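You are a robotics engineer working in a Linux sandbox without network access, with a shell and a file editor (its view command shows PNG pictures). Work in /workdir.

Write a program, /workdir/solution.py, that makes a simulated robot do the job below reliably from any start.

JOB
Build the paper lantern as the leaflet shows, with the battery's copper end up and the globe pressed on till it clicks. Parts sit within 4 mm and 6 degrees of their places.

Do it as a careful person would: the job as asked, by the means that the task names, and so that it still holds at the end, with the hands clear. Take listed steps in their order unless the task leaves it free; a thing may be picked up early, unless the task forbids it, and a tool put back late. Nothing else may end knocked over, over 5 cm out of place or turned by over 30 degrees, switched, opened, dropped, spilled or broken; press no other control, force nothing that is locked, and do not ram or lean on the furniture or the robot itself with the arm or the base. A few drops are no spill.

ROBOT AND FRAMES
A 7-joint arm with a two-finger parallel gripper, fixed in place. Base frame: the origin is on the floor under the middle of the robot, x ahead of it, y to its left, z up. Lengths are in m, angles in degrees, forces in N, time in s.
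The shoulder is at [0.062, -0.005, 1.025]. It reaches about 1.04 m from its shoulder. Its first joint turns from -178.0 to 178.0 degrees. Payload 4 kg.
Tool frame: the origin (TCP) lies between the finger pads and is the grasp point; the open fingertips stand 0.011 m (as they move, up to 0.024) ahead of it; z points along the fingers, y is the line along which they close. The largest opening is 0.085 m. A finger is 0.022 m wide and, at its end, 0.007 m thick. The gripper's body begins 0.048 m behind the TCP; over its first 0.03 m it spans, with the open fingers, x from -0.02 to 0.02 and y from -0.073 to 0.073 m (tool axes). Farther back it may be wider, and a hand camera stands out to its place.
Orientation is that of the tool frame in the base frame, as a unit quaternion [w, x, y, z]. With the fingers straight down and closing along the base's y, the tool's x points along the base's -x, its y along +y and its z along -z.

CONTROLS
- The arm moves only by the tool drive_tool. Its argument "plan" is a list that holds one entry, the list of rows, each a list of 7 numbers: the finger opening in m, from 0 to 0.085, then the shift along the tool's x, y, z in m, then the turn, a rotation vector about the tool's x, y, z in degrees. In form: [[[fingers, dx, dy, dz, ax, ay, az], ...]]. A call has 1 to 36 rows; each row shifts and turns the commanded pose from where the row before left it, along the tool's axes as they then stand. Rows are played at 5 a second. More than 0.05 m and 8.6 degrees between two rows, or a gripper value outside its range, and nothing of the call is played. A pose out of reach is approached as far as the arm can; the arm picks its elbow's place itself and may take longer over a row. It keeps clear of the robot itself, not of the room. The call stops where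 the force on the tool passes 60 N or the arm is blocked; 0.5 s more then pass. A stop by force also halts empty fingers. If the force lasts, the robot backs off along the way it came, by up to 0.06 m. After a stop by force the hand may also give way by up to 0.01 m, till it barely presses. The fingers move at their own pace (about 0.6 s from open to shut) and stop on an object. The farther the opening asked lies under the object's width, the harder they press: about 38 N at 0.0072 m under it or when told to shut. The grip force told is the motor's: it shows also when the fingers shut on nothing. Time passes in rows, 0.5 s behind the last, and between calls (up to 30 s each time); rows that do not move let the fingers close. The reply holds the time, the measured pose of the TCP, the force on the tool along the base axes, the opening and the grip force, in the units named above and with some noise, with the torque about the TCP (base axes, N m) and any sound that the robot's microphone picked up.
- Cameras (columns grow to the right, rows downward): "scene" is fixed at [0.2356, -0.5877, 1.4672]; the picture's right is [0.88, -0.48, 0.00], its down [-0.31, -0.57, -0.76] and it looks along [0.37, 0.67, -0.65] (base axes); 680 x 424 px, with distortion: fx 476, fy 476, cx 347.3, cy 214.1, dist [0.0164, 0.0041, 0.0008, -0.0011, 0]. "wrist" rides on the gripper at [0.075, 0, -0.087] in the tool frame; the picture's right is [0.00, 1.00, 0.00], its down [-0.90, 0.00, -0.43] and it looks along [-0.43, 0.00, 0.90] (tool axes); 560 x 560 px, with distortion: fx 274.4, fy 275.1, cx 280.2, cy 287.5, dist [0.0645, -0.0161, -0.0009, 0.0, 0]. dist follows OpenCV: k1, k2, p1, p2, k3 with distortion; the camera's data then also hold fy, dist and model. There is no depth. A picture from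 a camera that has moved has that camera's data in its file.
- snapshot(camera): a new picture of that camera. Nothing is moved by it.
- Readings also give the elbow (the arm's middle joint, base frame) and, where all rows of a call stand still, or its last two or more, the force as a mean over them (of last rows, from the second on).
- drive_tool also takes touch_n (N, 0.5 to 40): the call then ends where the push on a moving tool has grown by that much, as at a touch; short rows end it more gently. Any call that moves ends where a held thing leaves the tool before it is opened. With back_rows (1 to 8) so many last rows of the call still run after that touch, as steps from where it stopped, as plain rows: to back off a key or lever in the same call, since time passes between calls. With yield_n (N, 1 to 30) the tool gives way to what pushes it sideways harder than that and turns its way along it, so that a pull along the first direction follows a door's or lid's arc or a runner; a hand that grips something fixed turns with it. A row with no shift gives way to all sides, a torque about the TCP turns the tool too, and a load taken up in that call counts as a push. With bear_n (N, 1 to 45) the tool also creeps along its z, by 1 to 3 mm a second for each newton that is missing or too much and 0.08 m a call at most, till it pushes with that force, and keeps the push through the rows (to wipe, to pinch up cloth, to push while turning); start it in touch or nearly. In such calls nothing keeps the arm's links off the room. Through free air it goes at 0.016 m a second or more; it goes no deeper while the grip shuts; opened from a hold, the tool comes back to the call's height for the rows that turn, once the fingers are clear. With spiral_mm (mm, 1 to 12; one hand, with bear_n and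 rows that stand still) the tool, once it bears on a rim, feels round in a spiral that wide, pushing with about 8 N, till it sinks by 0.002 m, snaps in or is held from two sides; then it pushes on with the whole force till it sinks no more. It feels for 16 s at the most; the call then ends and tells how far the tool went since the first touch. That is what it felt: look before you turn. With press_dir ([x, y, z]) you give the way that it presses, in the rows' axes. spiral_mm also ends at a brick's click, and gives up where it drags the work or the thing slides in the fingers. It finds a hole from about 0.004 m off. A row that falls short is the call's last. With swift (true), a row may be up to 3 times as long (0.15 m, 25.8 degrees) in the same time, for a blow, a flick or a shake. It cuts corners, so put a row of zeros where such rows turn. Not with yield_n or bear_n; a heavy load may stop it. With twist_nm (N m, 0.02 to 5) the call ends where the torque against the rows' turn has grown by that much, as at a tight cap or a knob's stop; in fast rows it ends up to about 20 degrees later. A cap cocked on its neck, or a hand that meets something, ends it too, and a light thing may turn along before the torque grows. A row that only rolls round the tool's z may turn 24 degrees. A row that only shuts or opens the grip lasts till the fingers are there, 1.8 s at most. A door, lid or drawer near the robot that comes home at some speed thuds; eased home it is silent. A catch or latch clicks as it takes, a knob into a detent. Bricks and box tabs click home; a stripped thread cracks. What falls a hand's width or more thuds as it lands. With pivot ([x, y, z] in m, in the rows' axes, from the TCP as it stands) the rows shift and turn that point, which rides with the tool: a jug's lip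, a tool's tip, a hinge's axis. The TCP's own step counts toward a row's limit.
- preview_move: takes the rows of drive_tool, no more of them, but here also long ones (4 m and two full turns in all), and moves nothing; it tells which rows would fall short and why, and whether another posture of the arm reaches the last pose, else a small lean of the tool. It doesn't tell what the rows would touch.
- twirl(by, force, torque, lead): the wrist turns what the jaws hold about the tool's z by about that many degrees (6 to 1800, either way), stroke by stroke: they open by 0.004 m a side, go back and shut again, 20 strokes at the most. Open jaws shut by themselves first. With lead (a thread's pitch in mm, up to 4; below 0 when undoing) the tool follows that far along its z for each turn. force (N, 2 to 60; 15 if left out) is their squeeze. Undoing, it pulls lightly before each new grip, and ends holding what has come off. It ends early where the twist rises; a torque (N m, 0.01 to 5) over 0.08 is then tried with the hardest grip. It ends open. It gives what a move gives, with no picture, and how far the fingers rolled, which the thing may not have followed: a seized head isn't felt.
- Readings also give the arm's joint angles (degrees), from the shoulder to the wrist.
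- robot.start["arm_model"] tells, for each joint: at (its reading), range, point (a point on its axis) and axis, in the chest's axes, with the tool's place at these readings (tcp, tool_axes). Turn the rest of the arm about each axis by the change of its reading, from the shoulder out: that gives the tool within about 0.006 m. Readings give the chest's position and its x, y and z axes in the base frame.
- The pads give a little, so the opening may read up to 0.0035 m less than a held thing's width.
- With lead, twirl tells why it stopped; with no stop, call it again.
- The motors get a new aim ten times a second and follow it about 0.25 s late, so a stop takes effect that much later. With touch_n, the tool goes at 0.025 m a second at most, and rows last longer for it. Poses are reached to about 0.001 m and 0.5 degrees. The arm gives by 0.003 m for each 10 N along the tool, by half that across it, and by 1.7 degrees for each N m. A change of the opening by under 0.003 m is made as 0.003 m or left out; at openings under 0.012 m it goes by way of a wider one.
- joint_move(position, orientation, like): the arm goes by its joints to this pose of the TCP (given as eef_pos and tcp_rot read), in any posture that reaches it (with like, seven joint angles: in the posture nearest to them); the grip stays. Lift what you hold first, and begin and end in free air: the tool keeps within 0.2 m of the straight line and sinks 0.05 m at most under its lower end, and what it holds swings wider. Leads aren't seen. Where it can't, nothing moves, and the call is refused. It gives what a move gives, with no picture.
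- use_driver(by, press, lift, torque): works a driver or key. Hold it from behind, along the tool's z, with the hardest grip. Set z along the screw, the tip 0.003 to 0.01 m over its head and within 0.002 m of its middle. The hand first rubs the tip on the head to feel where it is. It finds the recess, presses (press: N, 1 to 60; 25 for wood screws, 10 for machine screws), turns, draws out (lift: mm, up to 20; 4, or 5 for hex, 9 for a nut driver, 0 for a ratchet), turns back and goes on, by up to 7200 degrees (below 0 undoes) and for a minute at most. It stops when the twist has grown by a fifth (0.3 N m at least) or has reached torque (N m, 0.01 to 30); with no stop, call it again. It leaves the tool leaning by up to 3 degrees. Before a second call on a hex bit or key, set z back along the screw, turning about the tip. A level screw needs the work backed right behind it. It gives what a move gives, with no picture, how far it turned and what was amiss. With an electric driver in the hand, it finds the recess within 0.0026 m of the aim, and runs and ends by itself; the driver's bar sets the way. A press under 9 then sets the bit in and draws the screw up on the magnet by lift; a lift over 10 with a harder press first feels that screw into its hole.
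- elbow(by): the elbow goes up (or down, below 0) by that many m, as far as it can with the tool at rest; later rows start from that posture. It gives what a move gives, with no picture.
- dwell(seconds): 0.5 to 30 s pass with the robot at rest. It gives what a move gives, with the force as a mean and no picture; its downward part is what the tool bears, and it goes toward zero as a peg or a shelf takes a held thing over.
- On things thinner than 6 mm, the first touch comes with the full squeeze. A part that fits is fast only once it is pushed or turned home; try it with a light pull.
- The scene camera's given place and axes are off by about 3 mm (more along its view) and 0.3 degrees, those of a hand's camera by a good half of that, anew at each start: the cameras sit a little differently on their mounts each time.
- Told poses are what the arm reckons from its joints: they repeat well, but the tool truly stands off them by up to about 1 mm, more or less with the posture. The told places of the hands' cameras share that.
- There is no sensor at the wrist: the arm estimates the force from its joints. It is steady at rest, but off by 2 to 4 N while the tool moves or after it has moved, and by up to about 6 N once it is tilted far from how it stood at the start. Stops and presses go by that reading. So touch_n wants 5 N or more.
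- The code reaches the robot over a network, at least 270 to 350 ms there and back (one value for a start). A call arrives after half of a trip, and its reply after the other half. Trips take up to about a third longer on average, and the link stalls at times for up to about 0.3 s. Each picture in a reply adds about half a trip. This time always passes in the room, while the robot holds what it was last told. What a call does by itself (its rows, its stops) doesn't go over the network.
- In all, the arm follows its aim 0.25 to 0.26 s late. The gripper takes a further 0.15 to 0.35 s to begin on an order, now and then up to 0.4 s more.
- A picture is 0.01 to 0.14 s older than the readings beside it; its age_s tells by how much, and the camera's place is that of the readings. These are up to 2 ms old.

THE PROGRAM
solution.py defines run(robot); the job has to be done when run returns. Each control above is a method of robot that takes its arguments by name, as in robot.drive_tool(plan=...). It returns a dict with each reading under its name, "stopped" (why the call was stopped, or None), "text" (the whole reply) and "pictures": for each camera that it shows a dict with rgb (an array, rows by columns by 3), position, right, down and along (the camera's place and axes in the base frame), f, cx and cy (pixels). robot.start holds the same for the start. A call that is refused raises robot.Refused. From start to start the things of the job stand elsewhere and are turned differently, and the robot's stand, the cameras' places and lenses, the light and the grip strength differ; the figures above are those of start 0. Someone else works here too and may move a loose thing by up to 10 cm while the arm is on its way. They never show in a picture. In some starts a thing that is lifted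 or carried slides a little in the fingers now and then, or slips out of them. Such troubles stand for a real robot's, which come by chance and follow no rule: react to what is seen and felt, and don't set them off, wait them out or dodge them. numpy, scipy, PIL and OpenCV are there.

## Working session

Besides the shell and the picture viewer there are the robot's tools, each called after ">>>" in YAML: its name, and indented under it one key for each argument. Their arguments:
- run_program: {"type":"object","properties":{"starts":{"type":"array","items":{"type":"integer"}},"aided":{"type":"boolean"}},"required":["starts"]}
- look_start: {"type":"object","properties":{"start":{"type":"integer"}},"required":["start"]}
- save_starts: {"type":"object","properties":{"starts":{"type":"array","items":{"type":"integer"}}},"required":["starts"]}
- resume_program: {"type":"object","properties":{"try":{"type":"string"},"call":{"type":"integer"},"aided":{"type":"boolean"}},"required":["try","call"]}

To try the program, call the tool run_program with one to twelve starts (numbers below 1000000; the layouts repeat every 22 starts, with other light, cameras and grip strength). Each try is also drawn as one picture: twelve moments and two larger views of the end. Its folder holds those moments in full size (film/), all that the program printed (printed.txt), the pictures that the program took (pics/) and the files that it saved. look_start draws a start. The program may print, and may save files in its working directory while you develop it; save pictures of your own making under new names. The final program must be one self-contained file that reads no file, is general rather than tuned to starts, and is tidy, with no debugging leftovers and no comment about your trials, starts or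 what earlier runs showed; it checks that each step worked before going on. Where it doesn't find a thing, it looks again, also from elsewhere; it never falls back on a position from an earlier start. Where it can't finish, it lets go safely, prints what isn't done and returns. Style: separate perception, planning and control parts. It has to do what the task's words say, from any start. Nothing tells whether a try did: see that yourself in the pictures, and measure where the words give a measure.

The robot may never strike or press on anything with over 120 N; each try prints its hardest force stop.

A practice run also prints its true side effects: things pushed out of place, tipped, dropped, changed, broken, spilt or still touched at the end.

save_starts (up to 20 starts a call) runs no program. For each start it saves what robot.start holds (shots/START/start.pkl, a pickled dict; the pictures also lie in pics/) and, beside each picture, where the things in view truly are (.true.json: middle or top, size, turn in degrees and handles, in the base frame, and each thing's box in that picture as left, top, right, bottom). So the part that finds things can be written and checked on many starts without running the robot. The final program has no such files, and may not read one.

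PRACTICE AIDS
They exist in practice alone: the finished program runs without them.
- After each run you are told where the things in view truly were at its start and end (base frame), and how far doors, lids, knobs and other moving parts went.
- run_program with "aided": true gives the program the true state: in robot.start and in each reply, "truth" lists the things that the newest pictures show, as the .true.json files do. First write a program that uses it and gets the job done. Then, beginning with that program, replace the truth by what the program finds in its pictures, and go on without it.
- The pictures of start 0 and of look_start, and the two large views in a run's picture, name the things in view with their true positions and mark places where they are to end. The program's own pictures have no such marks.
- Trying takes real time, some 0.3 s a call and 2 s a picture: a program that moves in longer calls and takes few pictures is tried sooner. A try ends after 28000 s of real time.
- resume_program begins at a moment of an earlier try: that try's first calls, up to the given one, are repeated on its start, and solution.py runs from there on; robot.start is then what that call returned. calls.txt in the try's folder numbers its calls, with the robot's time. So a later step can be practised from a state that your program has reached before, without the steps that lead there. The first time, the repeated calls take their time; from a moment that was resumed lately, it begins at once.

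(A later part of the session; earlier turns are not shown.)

```bash
cd /workdir && ls . src dev runs | head -100 && wc -l src/*.py && cat src/a_head.py src/b_models.py
```

```text
.:
__pycache__
dev
pics
runs
shots
solution.py
src
start0

dev:
base_lib.py
build.sh
fit1.py
fit2.py
mont.py
off.py
replay.py
t1.py
t10.py
t2.py
t3.py
t4.py
t5.py
t6.py
t7.py
t8.py
t9.py
vis0.py
x_log.py
x_survey.py

runs:
003_start0
004_start1
005_start1
006_start1
007_start22
007_start23
007_start24
007_start25
007_start26
007_start27
007_start28
007_start29
007_start30
007_start31
007_start32
008_start22
009_start22
010_start22

src:
a_head.py
b_models.py
c_vision.py
d_plan.py
e_control.py
f_job.py
   98 src/a_head.py
  324 src/b_models.py
  439 src/c_vision.py
  216 src/d_plan.py
   53 src/e_control.py
  231 src/f_job.py
 1361 total
"""Builds the paper lantern: holder, battery, globe, four posts, four panels, top frame, lid.

Parts:  geometry and models -> perception -> planning -> control -> the job.
A pose is a 4 x 4 matrix in the base frame. Lengths are in m and angles in degrees, but the
models' tables are in mm. A part's origin is the middle of its underside, its z points up.
"""
import copy
import functools
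import itertools

import cv2
import numpy as np
from scipy.spatial import ConvexHull
from scipy.spatial.transform import Rotation

MM = 0.001
UP = np.array([0.0, 0.0, 1.0])


class Trouble(Exception):
    """A step did not work out; the message says which and why."""


# ======================================================================================
# Geometry
# ======================================================================================

def pose(shift=(0, 0, 0), turn=(0, 0, 0)):
    """The pose with this shift and this rotation vector."""
    matrix = np.eye(4)
    matrix[:3, :3] = cv2.Rodrigues(np.radians(np.asarray(turn, float)))[0]
    matrix[:3, 3] = shift
    return matrix


def spin(angle):
    return pose(turn=(0, 0, angle))


def pointing(place, heading, tilt=0.0):
    """The tool's pose with its x (the camera's side) toward heading, leaning away from it by tilt."""
    return pose(place, (0, 0, heading)) @ pose(turn=(0, -tilt, 0)) @ pose(turn=(180, 0, 0))


def raised(matrix, height):
    return pose(UP * height) @ matrix


def inverse(matrix):
    return np.linalg.inv(matrix)


def carry(matrix, points):
    return points @ matrix[:3, :3].T + matrix[:3, 3]


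def turn_of(matrix):
    return np.degrees(Rotation.from_matrix(matrix[:3, :3]).as_rotvec())


def bearing(vector):
    return np.degrees(np.arctan2(vector[1], vector[0]))


def lean_of(matrix):
    """The angle between a pose's z and the upright."""
    return np.degrees(np.arccos(np.clip(matrix[2, 2], -1, 1)))


def wrapped(angle, period=360):
    return (angle + period / 2) % period - period / 2


def length(vector):
    return float(np.linalg.norm(vector))


def gap(first, second):
    """The distance and the angle between two poses."""
    return length(first[:3, 3] - second[:3, 3]), length(turn_of(inverse(first) @ second))


def blend(first, second, share):
    matrix = first @ pose(turn=share * turn_of(inverse(first) @ second))
    matrix[:3, 3] = first[:3, 3] + share * (second[:3, 3] - first[:3, 3])
    return matrix


def steps(reach, step):
    """Values from -reach to reach, 0 among them."""
    count = int(round(reach / step))
    return np.arange(-count, count + 1) * step


def grid(xs, ys, zs=(0.0,)):
    return np.stack(np.meshgrid(xs, ys, zs, indexing="ij"), -1).reshape(-1, 3)


# ======================================================================================
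# Models of the parts and of the hand
# ======================================================================================

class Shape:
    """A model, given in mm: solids (that hide and bump), edges, coloured spots and grips.

    folds is the number of turns about z in which it looks the same, 0 for a round thing.
    """

    def __init__(self, name, folds=1, spacing=3.0):
        self.name, self.folds, self.spacing = name, folds, spacing
        self.middles, self.halves, self.is_round = np.zeros((0, 3)), np.zeros((0, 3)), np.zeros(0, bool)
        self.points, self.tangents = np.zeros((0, 3)), np.zeros((0, 3))
        self.tubes, self.domes, self.spots, self.grips, self.members = [], [], [], [], []
        self.rests = [np.eye(4)]

    def solid(self, low, high, is_round=False):
        low, high = np.array(low) * MM, np.array(high) * MM
        self.middles = np.vstack([self.middles, (low + high) / 2])
        self.halves = np.vstack([self.halves, np.abs(high - low) / 2])
        self.is_round = np.append(self.is_round, is_round)
        return self

    def edge(self, start, end):
        start, span = np.array(start, float), np.subtract(end, start)
        count = int(np.clip(length(span) / self.spacing, 2, 24))
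        margin = min(0.25, 1.0 / length(span))
        self.points = np.vstack([self.points, (start + np.linspace(margin, 1 - margin, count)[:, None] * span) * MM])
        self.tangents = np.vstack([self.tangents, np.tile(span / length(span), (count, 1))])
        return self

    def loop(self, corners, z):
        for start, end in zip(corners, corners[1:] + corners[:1]):
            self.edge((*start, z), (*end, z))
        return self

    def square(self, half, z, x=0, y=0):
        return self.loop([(x + a * half, y + b * half) for a, b in CORNERS], z)

    def block(self, half_x, half_y, bottom, top):
        """A solid box with all its edges."""
        corners = [(a * half_x, b * half_y) for a, b in CORNERS]
        for corner in corners:
            self.edge((*corner, bottom), (*corner, top))
        return self.loop(corners, bottom).loop(corners, top).solid((-half_x, -half_y, bottom), (half_x, half_y, top))

    def ring(self, radius, z):
        points = circle(radius, z, max(10, int(2 * np.pi * radius / self.spacing)))
        self.points = np.vstack([self.points, points * MM])
        self.tangents = np.vstack([self.tangents, np.cross(UP, points) / radius])
        return self

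    def tube(self, radius, bottom, top):
        """A cylinder, whose outline depends on where it is seen from."""
        self.tubes.append(np.array([radius, bottom, top]) * MM)
        return self.solid((-radius, -radius, bottom), (radius, radius, top), True)

    def dome(self, radius, bottom, widest, top):
        """An ellipsoid, cut off at the bottom."""
        self.domes.append(np.array([radius, bottom, widest, top]) * MM)
        for share in (0.3, 0.6, 0.8, 0.95):
            inner, height = radius * np.sqrt(1 - share ** 2), share * (top - widest)
            self.solid((-inner, -inner, max(bottom, widest - height)), (inner, inner, widest + height), True)
        return self

    def colour(self, name, points):
        self.spots.append((name, np.array(points, float) * MM))
        return self

    def grip(self, point, headings, width, cost=0.0):
        """Ways to pinch the shape from above, at this point, with the camera's side toward each heading."""
        self.grips += [(pointing(np.array(point) * MM, heading), width * MM, cost) for heading in headings]
        return self

    def rest(self, turn, height):
        """Another way to lie on the table: turned so, with the middle at this height."""
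        self.rests.append(pose(UP * height * MM, turn) @ pose(-self.middle))
        return self

    def holding(self, members):
        """A copy that carries these things, which are placed in its frame."""
        whole = copy.copy(self)
        whole.members = list(members)
        return whole

    def middle(self):
        return ((self.middles - self.halves).min(0) + (self.middles + self.halves).max(0)) / 2

    def radius(self):
        """Half of the largest extent."""
        return ((self.middles + self.halves).max(0) - self.middle).max()

    def headings(self, attitude, step):
        """The turns about the upright that look different in this attitude, so fine that no point skips a step."""
        period = 360 if abs(attitude[2, 2]) < 0.99 else 360 / self.folds if self.folds else 1
        return np.linspace(0, period, int(np.ceil(np.radians(period) * self.radius / step)), endpoint=False)

    def twins(self, matrix):
        """The poses in which the shape looks the same as in this one."""
        return [matrix @ spin(angle) for angle in np.linspace(0, 360, self.folds or 24, endpoint=False)]

    def edges(self, eye):
        """Points on the edges and on the outline seen from eye, and the piece of edge that each stands for."""
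        points, tangents = [self.points], [self.tangents]
        for radius, bottom, top in self.tubes:
            cosine = radius / max(np.hypot(eye[0], eye[1]), radius)
            heights = np.linspace(bottom + MM, top - MM, max(2, int((top - bottom) / MM / self.spacing)))
            for angle in np.arctan2(eye[1], eye[0]) + np.array([1, -1]) * np.arccos(cosine):
                points.append(radius * np.array([np.cos(angle), np.sin(angle), 0]) + heights[:, None] * UP)
                tangents.append(np.tile(UP, (len(heights), 1)))
        for radius, bottom, widest, top in self.domes:
            axes = np.array([radius, radius, top - widest])
            sight = (eye - UP * widest) / axes
            plane = np.linalg.svd(sight[None])[2][[1, 2, 0]]
            spokes = circle(np.sqrt(max(1 - 1 / (sight @ sight), 0.01)), 0, 48) @ plane
            rim = (spokes + sight / (sight @ sight)) * axes + UP * widest
            points.append(rim[rim[:, 2] > bottom])
            tangents.append(np.cross(plane[2], spokes)[rim[:, 2] > bottom] * axes / radius)
        found = [(np.vstack(points), np.vstack(tangents) * self.spacing * MM)] + [m.edges(eye) for m in self.members]
        return [np.vstack(arrays) for arrays in zip(*found)]

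    def hides(self, eye, points):
        """Whether the solids lie between eye and each point."""
        halves = self.halves - 0.3 * MM
        start, way = points[:, None] - self.middles, (eye - points)[:, None] + 1e-9
        first, second = (-halves - start) / way, (halves - start) / way
        enter, leave = np.minimum(first, second).max(2), np.maximum(first, second).min(2)
        if self.is_round.any():
            a, b = (way[..., :2] ** 2).sum(2), (start * way)[..., :2].sum(2)
            root = np.sqrt(np.maximum(b * b - a * ((start[..., :2] ** 2).sum(2) - halves[:, 0] ** 2), 0))
            enter = np.where(self.is_round, np.maximum(enter, (-b - root) / a), enter)
            leave = np.where(self.is_round, np.minimum(leave, (-b + root) / a), leave)
        hidden = (np.maximum(enter, 0) < np.minimum(leave, 1)).any(1)
        return np.any([hidden] + [member.hides(eye, points) for member in self.members], 0)

    def distance(self, points):
        """The distance of each point from the solids, below 0 inside."""
        offset = points[:, None] - self.middles
        beyond = np.abs(offset) - self.halves
        radial = np.hypot(offset[..., 0], offset[..., 1]) - self.halves[:, 0]
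        beyond[:, self.is_round, :2] = radial[:, self.is_round, None] * [1, 0] - [0, 1]
        own = (np.linalg.norm(np.maximum(beyond, 0), axis=2) + np.minimum(beyond.max(2), 0)).min(1, initial=1.0)
        return np.min([own] + [member.distance(points) for member in self.members], 0)

    def skin(self):
        """Points all over the solids' surfaces, closer together on thin ones."""
        found = [member.skin() for member in self.members]
        for middle, half, is_round in zip(self.middles, self.halves, self.is_round):
            spacing = np.clip(half.min(), 0.008, 0.02)
            unit = grid(*(np.linspace(-1, 1, int(np.ceil(2 * h / spacing)) + 1) for h in half))
            unit = unit[np.abs(unit).max(1) > 0.999]
            if is_round:
                unit[:, :2] /= np.maximum(np.hypot(unit[:, :1], unit[:, 1:2]), 1)
            found.append(middle + unit * half)
        return np.vstack(found)


class Thing:
    """A shape at a pose."""

    def __init__(self, shape, at):
        self.shape, self.pose = shape, at

    @property
    def place(self):
        return self.pose[:3, 3]

    @property
    def middle(self):
        return carry(self.pose, self.shape.middle)

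    def at(self, other_pose):
        return Thing(self.shape, other_pose)

    def edges(self, eye):
        points, pieces = self.shape.edges(carry(inverse(self.pose), eye))
        return carry(self.pose, points), pieces @ self.pose[:3, :3].T

    def near_sight(self, eye, points):
        """Whether the lines from eye to the points may pass through the thing."""
        if self.shape.members:
            return True
        ways, offset = points - eye, self.middle - eye
        shares = np.clip(ways @ offset / (ways * ways).sum(1), 0, 1)
        return ((ways * shares[:, None] - offset) ** 2).sum(1).min() < 3 * self.shape.radius ** 2

    def hides(self, eye, points):
        back = inverse(self.pose)
        return self.shape.hides(carry(back, eye), carry(back, points))

    def distance(self, points):
        return self.shape.distance(carry(inverse(self.pose), points))

    def skin(self):
        return carry(self.pose, self.shape.skin())


def circle(radius, z, count=8):
    angles = np.arange(count) * 2 * np.pi / count
    return np.c_[radius * np.cos(angles), radius * np.sin(angles), np.full(count, z)]


def around(half, z):
    """The corners and the middles of the sides of a square."""
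    return [(a * half, b * half, z) for a in (-1, 0, 1) for b in (-1, 0, 1) if a or b]


def column(bottom, top, count=4, x=0, y=0):
    return [(x, y, z) for z in np.linspace(bottom, top, count)]


CORNERS = [(-1, -1), (1, -1), (1, 1), (-1, 1)]
QUARTERS, ALL_ROUND = range(0, 360, 90), range(0, 360, 15)
SLOTS = (-66, -22, 22, 66)          # along either stand
SOCKET = 55                         # the posts' and panels' distance from the base's middle

BASE = Shape("base", 4).block(78, 78, 0, 26).square(20.8, 26)
for _a, _b in CORNERS:
    BASE.square(9.6, 26, _a * SOCKET, _b * SOCKET)
BASE.colour("dark", around(70, 26)).colour("dark", around(35, 26)).colour("pale", around(92, 13))

HOLDER = Shape("holder", 4, 2.5).block(20, 20, 0, 18).tube(19.5, 18, 44).tube(16.4, 44, 51)
HOLDER.ring(19.5, 44).ring(16.4, 51).ring(13.4, 51).grip((0, 0, 35), ALL_ROUND, 39)
HOLDER.colour("black", column(4, 30) + around(14, 6)).colour("pale", circle(52, 15))

BATTERY = Shape("battery", 0, 2.5).tube(12.8, 0, 48.5).ring(12.8, 0).ring(12.8, 36.5).ring(12.6, 48.2)
BATTERY.ring(3.5, 50).grip((0, 0, 48), ALL_ROUND, 25.6)
BATTERY.colour("warm", circle(8, 48.5, 6)).colour("pale", circle(25, 48)).colour("pale", circle(36, 30))

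GLOBE = Shape("globe", 0, 2.5).tube(20.25, 0, 26).dome(22.6, 26, 38.6, 63.4).ring(20.25, 0).ring(16.8, 0).ring(20.25, 26)
GLOBE.colour("warm", np.vstack([circle(12, 6, 4), circle(12, 14, 4)])).colour("white", circle(9, 48, 4))
GLOBE.colour("pale", circle(40, 10)).grip((0, 0, 40), ALL_ROUND, 45).rest((0, 100, 0), 23.9)

POST = Shape("post", 1, 2.0).solid((-9, -9, 0), (9, 9, 150))        # grooved toward its x and y
_section = [(-9, -9), (9, -9), (9, -3.25), (4.5, -3.25), (4.5, 3.25), (9, 3.25),
            (9, 9), (3.25, 9), (3.25, 4.5), (-3.25, 4.5), (-3.25, 9), (-9, 9)]
POST.loop(_section, 150).loop(_section, 0).colour("wood", column(30, 145, 6)).grip((0, 0, 132), QUARTERS, 18)
for _corner in _section:
    if max(map(abs, _corner)) == 9:
        POST.edge((*_corner, 0), (*_corner, 150))

PANEL = Shape("panel", 2, 1.5).block(49.5, 2.5, 0, 131)
PANEL.colour("wood", [(x, 0, 128) for x in (-45, -20, 20, 45)] + column(40, 110, 3, 46) + column(40, 110, 3, -46))
for _x in (0, -20, 20):
    PANEL.grip((_x, 0, 122), (0, 180), 5, abs(_x) / 50)

FRAME = Shape("top frame", 4).square(74, 20).square(74, 0).square(43.5, 20).square(43.5, 8)
for _a, _b in CORNERS:
    FRAME.edge((74 * _a, 74 * _b, 0), (74 * _a, 74 * _b, 20))
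for _side in (-1, 1):
    FRAME.solid((-74, 43.5 * _side, 8), (74, 74 * _side, 20)).solid((43.5 * _side, -74, 8), (74 * _side, 74, 20))
    FRAME.solid((-74, 65 * _side, 0), (74, 74 * _side, 13)).solid((65 * _side, -74, 0), (74 * _side, 74, 13))
    FRAME.grip((0, 58.75 * _side, 16), (0, 180), 30.5).grip((58.75 * _side, 0, 16), (90, 270), 30.5)
FRAME.colour("dark", around(66, 20)).colour("dark", around(52, 20))
FRAME.colour("pale", around(22, 10)).colour("pale", around(88, 10))

LID = Shape("lid", 4).block(50, 50, 7, 12).solid((-42.7, -42.7, 0), (42.7, 42.7, 8)).tube(12, 12, 30)
LID.ring(11.7, 30.7).grip((0, 0, 26.5), ALL_ROUND, 24)
LID.colour("warm", around(42, 12)).colour("dark", column(16, 28, 3)).colour("pale", around(62, 10))

POST_STAND = Shape("post stand", 2).block(92, 26, 0, 28)
PANEL_STAND = Shape("panel stand", 2).block(92, 62, 0, 26)
BOTTLE = Shape("bottle", 0).solid((-36, -36, 0), (36, 36, 120), True)

POST_RACK = Shape("stand with posts", 2).block(92, 26, 0, 28)
POST_RACK.colour("wood", [point for x in SLOTS for point in column(50, 150, 4, x)])
POST_RACK.colour("pale", [(x, y, 14) for x in (-104, 104) for y in (-15, 15)] + [(0, -40, 14), (0, 40, 14)])
PANEL_RACK = Shape("stand with panels", 2).block(92, 62, 0, 26)
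PANEL_RACK.colour("wood", [(x, y, z) for x in SLOTS for y in (-45, 0, 45) for z in (30, 65, 100)])
PANEL_RACK.colour("pale", [(x, y, 13) for x in (-108, 108) for y in (-40, 40)] + [(0, -76, 13), (0, 76, 13)])
for _x in SLOTS:
    POST_RACK.solid((_x - 9, -9, 28), (_x + 9, 9, 156))
    PANEL_RACK.solid((_x - 3, -49.5, 26), (_x + 3, 49.5, 137))
    for _a, _b in CORNERS:
        POST_RACK.edge((_x + 9 * _a, 9 * _b, 30), (_x + 9 * _a, 9 * _b, 100))
        PANEL_RACK.edge((_x + 3 * _a, 49.5 * _b, 28), (_x + 3 * _a, 49.5 * _b, 60))


class Joint:
    """How a kind of part sits in the lantern: its seats on the base, how deep it goes in, and what guides it."""

    def __init__(self, shape, seats, depth, guide):
        self.shape, self.seats, self.depth, self.guide = shape, seats, depth * MM, guide


def seat_at(x, y, z):
    return pose(np.array([x, y, z]) * MM)


LEAFLET = [
    Joint(HOLDER, [seat_at(0, 0, 8)], 18, BASE),
    Joint(BATTERY, [seat_at(0, 0, 26)], 33, HOLDER),
    Joint(GLOBE, [seat_at(0, 0, 52)], 7, HOLDER),
    Joint(POST, [spin(angle) @ seat_at(-SOCKET, -SOCKET, 6) for angle in QUARTERS], 20, BASE),
    Joint(PANEL, [spin(angle) @ seat_at(0, -SOCKET, 26) for angle in QUARTERS], 130, POST),
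    Joint(FRAME, [seat_at(0, 0, 148)], 9, POST),
    Joint(LID, [seat_at(0, 0, 161)], 7, FRAME),
]


def fingertip(opening):
    """How far the fingertips stand ahead of the TCP: they swing on a circle."""
    return np.sqrt(0.0572 ** 2 - (opening / 2 - 0.0059) ** 2) - 0.0329


def hand_shape(opening):
    """The fingers and the gripper's body, in the tool frame."""
    hand, half, tip = Shape("hand"), opening / MM / 2, fingertip(opening) / MM
    for side in (-1, 1):
        hand.solid((-11.5, side * (half - 0.3), tip - 38), (11.5, side * (half + 8), tip + 0.5))
        hand.solid((-12.5, side * (half + 6), tip - 45), (12.5, side * (half + 14), tip - 15))
        hand.solid((-20, side * (half - 1), tip - 75), (20, side * (half + 18), tip - 38))
        hand.solid((-15, side * half, tip - 75), (15, side * (half + 32), tip - 45))
    hand.solid((-20, -73, -100), (20, 73, -55)).solid((-20, -45, -70), (20, 45, -48))
    return hand.solid((-40, -40, -145), (40, 40, -66), True)


WRIST = Shape("wrist").solid((-47, -47, -340), (47, 47, -145), True).solid((40, -46, -180), (88, 46, -140))
WRIST.solid((52, -24, -122), (108, 24, -76)).solid((30, -15, -140), (75, 15, -100))       # the camera
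```

```bash
cd /workdir && cat src/c_vision.py
```

```text
# ======================================================================================
# Perception
# ======================================================================================

def ramp(values, zero, one):
    return np.clip((values - zero) / (one - zero), 0, 1)


class Camera:
    """Where the wrist camera sits on the tool: as the robot tells it, and as calibrated."""

    def __init__(self, picture, tool):
        self.told = inverse(tool) @ self.told_pose(picture)
        self.drift = np.zeros(3)
        self.error = np.eye(4)

    @staticmethod
    def told_pose(picture):
        matrix = pose(picture["position"])
        matrix[:3, :3] = Rotation.from_matrix(np.c_[picture["right"], picture["down"], picture["along"]]).as_matrix()
        return matrix

    @property
    def mount(self):
        return self.told @ self.error

    def tie_to_tool(self, views):
        """Splits the told offset from the tool into the part that turns with it and the part that does not."""
        rows = np.vstack([np.c_[view.reading[:3, :3], np.eye(3)] for view in views] + [0.05 * np.eye(6)[3:]])
        offsets = np.concatenate([view.told[:3, 3] - view.reading[:3, 3] for view in views] + [np.zeros(3)])
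        self.told[:3, 3], self.drift = np.split(np.linalg.lstsq(rows, offsets, rcond=None)[0], 2)
        turns = Rotation.from_matrix([view.reading[:3, :3].T @ view.told[:3, :3] for view in views])
        self.told[:3, :3] = turns.mean().as_matrix()


class View:
    """One picture of the wrist camera, with what is needed to compare models with it."""

    def __init__(self, picture, camera, reading, opening):
        self.camera, self.reading, self.told = camera, reading, Camera.told_pose(picture)
        self.fingers = hand_shape(opening)
        self.focal = np.array([picture["f"], picture.get("fy", picture["f"])])
        self.centre = np.array([picture["cx"], picture["cy"]])
        self.lens = np.array(picture.get("dist", np.zeros(5)))
        self.image = picture["rgb"].astype(np.float32)
        self.light = cv2.GaussianBlur(255 * (self.image / 255) ** 1.8, (0, 0), 0.6)
        self.size = np.array(self.image.shape[1::-1])
        self.cache = {}
        self.locate()

    def locate(self):
        """Works out where the camera and the tool were, by the camera's present calibration."""
        self.tool = pose(-self.camera.drift) @ self.told @ inverse(self.camera.told)
        self.pose = self.tool @ self.camera.mount
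        self.eye = self.pose[:3, 3]

    def project(self, points):
        """Pixels of these points; those behind the camera fall far outside the picture."""
        local = ((points - self.eye).reshape(-1, 3) @ self.pose[:3, :3]).astype(np.float32).reshape(points.shape)
        flat = np.clip(local[..., :2] / np.maximum(local[..., 2:], 1e-4), -1.3, 1.3)
        x, y = flat[..., 0], flat[..., 1]
        k1, k2, p1, p2, k3 = self.lens
        r2 = x * x + y * y
        radial = 1 + r2 * (k1 + r2 * (k2 + r2 * k3))
        bent = np.stack([x * radial + 2 * p1 * x * y + p2 * (r2 + 2 * x * x),
                         y * radial + 2 * p2 * x * y + p1 * (r2 + 2 * y * y)], -1)
        return np.where(local[..., 2:] > 0.01, bent * self.focal + self.centre, -1000)

    def rays(self, pixels):
        """Directions, in the base frame, of these pixels."""
        flat = cv2.undistortPoints(((pixels - self.centre) / self.focal)[:, None], np.eye(3), self.lens)[:, 0]
        return np.c_[flat, np.ones(len(flat))] @ self.pose[:3, :3].T

    def sample(self, layer, pixels):
        """A layer's values at these pixels, 0 outside the picture."""
        pixels = np.clip(np.rint(pixels).astype(int), 0, self.size - 1)
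        return layer[pixels[..., 1], pixels[..., 0]]

    def remembered(self, key, make):
        if key not in self.cache:
            self.cache[key] = make()
        return self.cache[key]

    @property
    def open_sight(self):
        """1 where the picture looks past the hand, 0 on the hand and on the border."""
        def make():
            columns, rows = np.arange(2, self.size[0], 4), np.arange(2, self.size[1], 4)
            far = self.eye + self.rays(grid(columns, rows)[:, :2])
            covered = Thing(self.fingers, self.tool).hides(self.eye, far).reshape(len(columns), -1).T
            layer = cv2.resize(1 - covered.astype(np.float32), tuple(self.size), interpolation=cv2.INTER_NEAREST)
            return cv2.erode(layer, np.ones((7, 7)), borderValue=0)
        return self.remembered("open sight", make)

    def colour(self, name):
        """How well each pixel fits a colour (0 to 1), taking the bare table for neutral."""
        def make():
            logs = np.log(cv2.GaussianBlur(self.image, (0, 0), 1.1) + 12)
            shades = np.dstack([logs.mean(2), logs[..., 0] - logs[..., 2], logs[..., 0] + logs[..., 2] - 2 * logs[..., 1]])
            seen = shades[::4, ::4][self.open_sight[::4, ::4] > 0]
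            seen = seen[seen[:, 1] < np.percentile(seen[:, 1], 60)]
            light, warmth, pink = np.moveaxis(shades - np.median(seen[seen[:, 0] > np.median(seen[:, 0])], 0), 2, 0)
            neutral = ramp(np.abs(warmth - 0.05), 0.35, 0.2)
            return {"pale": ramp(light, -0.85, -0.5) * neutral * ramp(pink, 0.12, 0.06),
                    "white": ramp(light, -0.45, -0.15) * neutral,
                    "dark": np.maximum(ramp(light, -0.5, -0.85), ramp(pink, 0.06, 0.12)) * ramp(warmth, 0.9, 0.65),
                    "black": ramp(light, -0.8, -1.2),
                    "warm": ramp(warmth, 0.15, 0.4) * ramp(light, -1.6, -1.1),
                    "wood": np.maximum(ramp(warmth, 0.25, 0.5), ramp(light, -1.0, -1.4)),
                    "blue": ramp(warmth, -0.2, -0.5),
                    "vivid": np.maximum(ramp(warmth, -0.5, -0.8), ramp(np.abs(pink), 0.6, 0.9))}
        return self.remembered("colours", make)[name]

    def grain(self, blur):
        """The edges' strength and doubled direction, as a complex layer, smeared by blur pixels."""
        def make():
            soft = np.sqrt(cv2.GaussianBlur(self.image, (0, 0), 0.85) + 12)
            slope = cv2.Scharr(soft, -1, 1, 0) / 32 + 1j * cv2.Scharr(soft, -1, 0, 1) / 32
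            field = (slope * slope).sum(2) / ((np.abs(slope) ** 2).sum(2) + 0.25 ** 2)
            return cv2.GaussianBlur(field.real, (0, 0), blur) + 1j * cv2.GaussianBlur(field.imag, (0, 0), blur)
        return self.remembered(("grain", blur), make)

    def outline(self, thing, others=()):
        """The edge points of a thing that this view shows: places, pixels, normals in the picture, weights."""
        eye = self.eye
        points, pieces = thing.edges(eye)
        pixels = self.project(points)
        along = (self.project(points + pieces / 20) - pixels) * 20
        keep = ((pixels > 4) & (pixels < self.size - 5)).all(1)
        for other in (thing, Thing(self.fingers, self.tool), *others):
            if keep.any() and other.near_sight(eye, points[keep]):
                keep[keep] = ~other.hides(eye, points[keep])
        stretch = np.linalg.norm(along[keep], axis=1, keepdims=True) + 1e-9
        return points[keep], pixels[keep], along[keep][:, ::-1] * [-1, 1] / stretch, np.minimum(1, stretch[:, 0] / 2)

    def nearest_edges(self, pixels, normals, reach):
        """How far along its normal the nearest clear edge lies from each pixel, and its contrast."""
        offsets = np.arange(-reach - 1, reach + 1.01, 0.5)
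        lines = pixels[:, None] + offsets[:, None] * normals[:, None]
        sideways = (normals[:, ::-1] * [-1, 1])[:, None]
        profile = sum(cv2.remap(self.light, (lines + side * sideways).astype(np.float32), None, cv2.INTER_CUBIC,
                                borderMode=cv2.BORDER_REPLICATE) for side in (-1, 0, 1)) / 3
        slope = np.linalg.norm(profile[:, 2:] - profile[:, :-2], axis=2)
        before, here, after, offsets = slope[:, :-2], slope[:, 1:-1], slope[:, 2:], offsets[2:-2]
        peaks = here * ((here >= before) & (here > after))
        best = np.arange(len(pixels)), np.argmax(np.sqrt(peaks) * np.exp(-0.5 * (offsets / reach) ** 2), 1)
        bend = np.minimum(before - 2 * here + after, -1e-6)[best]
        contrast = peaks[best] / (1.8 * (profile.mean((1, 2)).clip(2) / 255) ** 0.45)
        return offsets[best[1]] + np.clip(0.25 * (before - after)[best] / bend, -0.5, 0.5), contrast

    def equations(self, thing, others, reach):
        """For each edge point: its place, its pixel error, the error's slope against a shift, and a weight."""
        points, pixels, normals, weights = self.outline(thing, others)
        if not len(points):
            return points, np.zeros(0), points, weights
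        errors, contrast = self.nearest_edges(pixels, normals, reach)
        moved = self.project(points[:, None] + np.eye(3) * 0.1 * MM) - pixels[:, None]
        return points, errors, (moved * normals[:, None]).sum(2) / (0.1 * MM), weights * ramp(contrast, 2.5, 10)


def twist_rows(points, slopes, frame):
    """Slopes of pixel errors against shifts along, and turns (per degree) about, a frame's axes."""
    axes = frame[:3, :3]
    return np.c_[slopes @ axes, np.radians(np.cross(points - frame[:3, 3], slopes) @ axes)]


def twist_of(matrix):
    return np.r_[matrix[:3, 3], turn_of(matrix)]


def robust_step(rows, errors, weights, spread, so_far, reach):
    """The change that best removes the errors, ignoring outliers and keeping within the expected spread."""
    change, prior = np.zeros(len(spread)), np.diag(spread ** -2.0)
    for scale in (reach, reach / 2, reach / 4, reach / 4):
        weighted = rows.T * weights / (1 + ((errors - rows @ change) / scale) ** 2)
        change = np.linalg.solve(weighted @ rows + prior, weighted @ errors - prior @ so_far)
    return change


def refine(thing, views, spread, others=(), pivot=None, expected=None, reaches=(3, 2, 2, 1.5, 1.5)):
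    """The thing, moved so that its edges fit the views.

    spread tells how far it may be from the expected pose: along (mm) and about (degrees) the axes
    of pivot, a frame given in the thing's own.
    """
    pivot = np.eye(4) if pivot is None else pivot
    home = inverse((thing.pose if expected is None else expected) @ pivot)
    spread = np.array(spread) * [MM, MM, MM, 1, 1, 1]
    for reach in reaches:
        points, errors, slopes, weights = map(np.concatenate, zip(*(v.equations(thing, others, reach) for v in views)))
        frame = thing.pose @ pivot
        change = robust_step(twist_rows(points, slopes, frame), errors, weights, spread, twist_of(home @ frame), reach)
        thing = thing.at(frame @ pose(change[:3], change[3:]) @ inverse(pivot))
    return thing


def calibrate(camera, thing, views):
    """Finds the camera's mounting error from views of one level thing; returns the thing, refitted."""
    camera.tie_to_tool(views)
    spread = np.array([0.02, 0.02, 0.01, 0.01, 0.01, 5, 0.003, 0.003, 0.005, 0.4, 0.4, 0.4])
    home = inverse(thing.pose)
    for reach in (6, 5, 4, 3, 2, 2, 1.5, 1.5):
        rows, errors, weights = [], [], []
        for view in views:
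            view.locate()
            points, error, slopes, weight = view.equations(thing, (), reach)
            rows.append(np.c_[twist_rows(points, slopes, thing.pose), -twist_rows(points, slopes, view.pose)])
            errors.append(error)
            weights.append(weight)
        so_far = np.r_[twist_of(home @ thing.pose), twist_of(camera.error)]
        change = robust_step(*map(np.concatenate, (rows, errors, weights)), spread, so_far, reach)
        thing = thing.at(thing.pose @ pose(change[:3], change[3:6]))
        camera.error = camera.error @ pose(change[6:9], change[9:])
    for view in views:
        view.locate()
    return thing


def edge_match(thing, views, others=(), shifts=np.zeros((1, 3)), step=0.0):
    """How well the thing's edges lie on the views' edges (-1 to 1), for each shift of it."""
    total, count = np.zeros(len(shifts)), 8.0
    for view in views:
        points, _, normals, weights = view.outline(thing, others)
        skip = 1 + len(points) * len(shifts) // 15000
        points, normals, weights = points[::skip], normals[::skip], weights[::skip] * skip
        smear = 0.6 * step * view.focal[0] / length(thing.place - view.eye)
        grain = view.sample(view.grain(0.5 if smear < 0.8 else 1.2 if smear < 1.8 else 2.4),
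                            view.project(points + shifts[:, None]))
        total += (grain * (normals @ [1, -1j]) ** 2).real @ weights
        count += weights.sum()
    return total / count


def colour_share(name, points, views):
    """For each point, the mean fit to a colour in the views that show it, and the number of these views."""
    agree, seen = 0.0, 0.0
    for view in views:
        pixels = view.project(points)
        sight = view.sample(view.open_sight, pixels)
        agree, seen = agree + sight * view.sample(view.colour(name), pixels), seen + sight
    return agree / np.maximum(seen, 1), seen


def colour_match(thing, views, shifts=np.zeros((1, 3))):
    """How well the thing's coloured spots agree with the views (0 to 1), for each shift of it."""
    product, (first_name, first_spots) = np.ones(len(shifts)), thing.shape.spots[0]
    hopeful = colour_share(first_name, carry(thing.pose, first_spots[0]) + shifts, views)[0] > 0.2
    for name, spots in thing.shape.spots:
        share, seen = colour_share(name, carry(thing.pose, spots) + shifts[hopeful, None], views)
        product[hopeful] *= 0.05 + 0.95 * (share * seen).sum(1) / (seen.sum(1) + 0.2 * len(spots))
        hopeful &= product >= 0.2 * product[hopeful].max(initial=0)
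    return hopeful * product ** (1 / len(thing.shape.spots))


def best_nearby(thing, views, others, turns, shifts, step):
    """The best match among these changes of the thing's pose (in its own frame), each with all the shifts."""
    best, best_score = thing, -1.0
    for turn in turns:
        turned = thing.at(thing.pose @ turn)
        scores = edge_match(turned, views, others, shifts, step)
        if scores.max() > best_score:
            best, best_score = thing.at(pose(shifts[scores.argmax()]) @ turned.pose), scores.max()
    return best


SURE = 0.36                             # the least score of a thing that is really there
LEVEL = (5, 5, 0.5, 0.01, 0.01, 5)      # spread of a thing that rests on the table


def upright_pivot(thing):
    """The frame, in the thing's own, that has its middle for origin and the base frame's axes."""
    return inverse(thing.pose) @ pose(thing.middle)


def settle(thing, views, others=(), reach=0.008, swing=8.0):
    """The best fit of a thing that rests on the table within reach and swing of this pose, and its score."""
    if thing.shape.folds == 0 and abs(thing.pose[2, 2]) > 0.99:
        swing = 0
    clearest = sorted(views, key=lambda view: -view.outline(thing, others)[3].sum())[:5]
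    while reach > 0.003:
        pivot, step = upright_pivot(thing), np.clip(reach / 6, 0.0015, 0.005)
        angle = np.degrees(step / thing.shape.radius)
        turns = [pivot @ spin(turn) @ inverse(pivot) for turn in steps(swing, angle)]
        thing = best_nearby(thing, clearest, others, turns, grid(steps(reach, step), steps(reach, step)), step)
        reach, swing = 1.5 * step, min(swing, angle)
    thing = refine(thing, views, LEVEL, others, upright_pivot(thing))
    return thing, edge_match(thing, views, others)[0]


class Table:
    """The table's top: its height, and its outline as the hull of the large pale areas at that height."""

    def __init__(self, views, height):
        self.height = height
        xs, ys = 0.65 + steps(0.45, 0.005), steps(0.75, 0.005)
        cells = grid(xs, ys, [height])
        pale = (colour_share("pale", cells, views)[0] > 0.7).astype(np.uint8).reshape(len(xs), len(ys))
        _, labels, sizes, _ = cv2.connectedComponentsWithStats(cv2.morphologyEx(pale, cv2.MORPH_OPEN, np.ones((3, 3))))
        large = (pale > 0) & (labels > 0) & (sizes[labels, cv2.CC_STAT_AREA] > 250)
        if not large.any():
            raise Trouble("the table is not to be seen")
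        self.sides = ConvexHull(cells[large.ravel(), :2]).equations

    def margin(self, points):
        """How far each point lies inside the outline."""
        return -(points[:, :2] @ self.sides[:, :2].T + self.sides[:, 2]).max(1)

    def places(self, step):
        places = grid(0.62 + steps(0.4, step), steps(0.65, step), [self.height])
        return places[self.margin(places) > -0.05]


def search(shape, attitudes, views, table, others=(), count=8):
    """The best places of a shape that rests on the table in one of these attitudes: (score, thing), best first."""
    step = np.clip(shape.radius / 5, 0.005, 0.010)
    places = table.places(step)
    for other in others:
        places = places[other.distance(places + UP * 0.013) > 0.008]
    turns = [spin(angle) @ attitude for attitude in attitudes for angle in shape.headings(attitude, 1.5 * step)]
    scores = np.array([colour_match(Thing(shape, turn), views, places) for turn in turns])
    best, found = scores.max(0), []
    reach = 0.035 if shape in (POST_RACK, PANEL_RACK) else 1.5 * step
    for _ in range(count):
        index = best.argmax()
        thing = Thing(shape, pose(places[index]) @ turns[scores[:, index].argmax()])
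        swing = 180 / max(shape.folds, 2) if thing.pose[2, 2] > 0.99 else 20
        thing, score = settle(thing, views, others, reach, swing)
        found.append((score * colour_match(thing, views)[0] ** 0.5, thing))
        best[np.linalg.norm(places - places[index], axis=1) < reach + step] = 0
        if found[-1][0] > 0.53:
            break
    return sorted(found, key=lambda entry: -entry[0])


def find_bottles(views, table):
    """Other people's things near the work, told by their vivid colours."""
    places = table.places(0.01)
    shares = [colour_share("vivid", places + UP * height, views) for height in (0.02, 0.05, 0.08)]
    vivid = np.min([share * (seen > 0) for share, seen in shares], 0)
    places, bottles = places[vivid > 0.55], []
    while len(places):
        near = np.linalg.norm(places[:, None] - places, axis=2) < 0.025
        index = near.sum(1).argmax()
        if near[index].sum() < 4:
            break
        bottles.append(Thing(BOTTLE, pose(places[near[index]].mean(0))))
        places = places[bottles[-1].distance(places) > 0.002]
    return bottles


def fit_standing(part, views, others, any_way_round=False):
    """The best fit of a post or panel that stands in a slot, where it can lean, and its score."""
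    pivot = seat_at(0, 0, 10)
    if part.shape is PANEL:
        turns = [pivot @ pose(turn=(lean, 0, 0)) @ inverse(pivot) for lean in steps(4.5, 0.5)]
    else:
        turns = [spin(angle) for angle in (QUARTERS if any_way_round else [0])]
    shifts, fits = grid(steps(0.003, 0.001), steps(0.003, 0.001)), []
    for choice in ([turns] if part.shape is PANEL else [[turn] for turn in turns]):
        fit = refine(best_nearby(part, views, others, choice, shifts, 0.001), views, (2, 2, 0.5, 1, 0.5, 2), others, pivot)
        fits.append((fit, edge_match(fit, views, others)[0]))
    return max(fits, key=lambda entry: entry[1])


def fit_held(held, view):
    """The best fit of a held thing (placed in the tool frame), which may have slid between the pads, and its score."""
    tool = view.tool
    thing = held.at(tool @ held.pose)
    pivot = inverse(held.pose) @ pose((0, 0, 0.012))
    about = 2.0 if held.shape in (HOLDER, LID) else 0.5
    turns = [pivot @ pose(turn=(0, angle, 0)) @ inverse(pivot) for angle in steps(20, np.degrees(0.001 / held.shape.radius))]
    shifts = grid(steps(0.008, 0.001), [0], 0.004 + steps(0.012, 0.001)) @ tool[:3, :3].T
    fits = []
    for start, bonus in ((thing, 0.03), (best_nearby(thing, [view], (), turns, shifts, 0.001), 0.0)):
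        fit = refine(start, [view], (1, 0.3, 0.7, 0.3, 1, about), (), pivot)
        fits.append((held.at(inverse(tool) @ fit.pose), edge_match(fit, [view])[0] + bonus))
    return max(fits, key=lambda entry: entry[1])


class Scene:
    """What is known to be where: the lantern as far as it is built, the loose parts and the things to keep off."""

    def __init__(self, table, base):
        self.table, self.lantern, self.loose, self.fixed = table, base, [], []

    def things(self, *without):
        return [thing for thing in (self.lantern, *self.loose, *self.fixed) if thing not in without]

    def waiting(self, shape):
        return [part for part in self.loose if part.shape is shape]

    def built(self, shape):
        return [member for member in self.lantern.shape.members if member.shape is shape]

    def build_in(self, shape, seat):
        self.lantern.shape = BASE.holding(self.lantern.shape.members + [Thing(shape, seat)])

    def seek(self, shape, views):
        """Searches the table for a shape and notes what it finds. False if it is not to be seen."""
        score, thing = search(shape, shape.rests, views, self.table, self.things())[0]
        if score < SURE:
            return False
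        if shape in (POST_RACK, PANEL_RACK):
            stand, part, turn = (POST_STAND, POST, 0) if shape is POST_RACK else (PANEL_STAND, PANEL, 90)
            self.fixed.append(Thing(stand, thing.pose))
            parts = [Thing(part, thing.pose @ seat_at(x, 0, 6) @ spin(turn)) for x in SLOTS]
            self.loose += parts
            for part in parts:
                self.confirm(part, views, any_way_round=True)
        else:
            self.loose.append(thing)
        return True

    def confirm(self, part, views, any_way_round=False):
        """Refits a loose part near where it was. False if it is not there."""
        if part.shape in (POST, PANEL) and lean_of(part.pose) < 10:
            fit, score = fit_standing(part, views, self.things(part), any_way_round)
        else:
            fit, score = settle(part, views, self.things(part))
        if score > SURE:
            part.pose = fit.pose
        return score > SURE

    def confirm_lantern(self, views, held=(), reach=0.006, swing=4):
        fit, score = settle(self.lantern, views, [*self.things(self.lantern), *held], reach, swing)
        if score > SURE:
            self.lantern.pose = fit.pose
        return score > SURE

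    def guide_pose(self, guide, views, held):
        """The lantern's pose as told by those of its parts alone that guide the next one in."""
        if guide is BASE:
            return self.lantern.pose
        guides = self.built(guide)
        rest = Thing(BASE.holding(m for m in self.lantern.shape.members if m not in guides), self.lantern.pose)
        group = Thing(Shape("guides").holding(guides), self.lantern.pose)
        return refine(group, views, (0.5, 0.5, 0.2, 0.01, 0.01, 0.3), [rest, *held], reaches=(2, 1.5, 1.5)).pose
```

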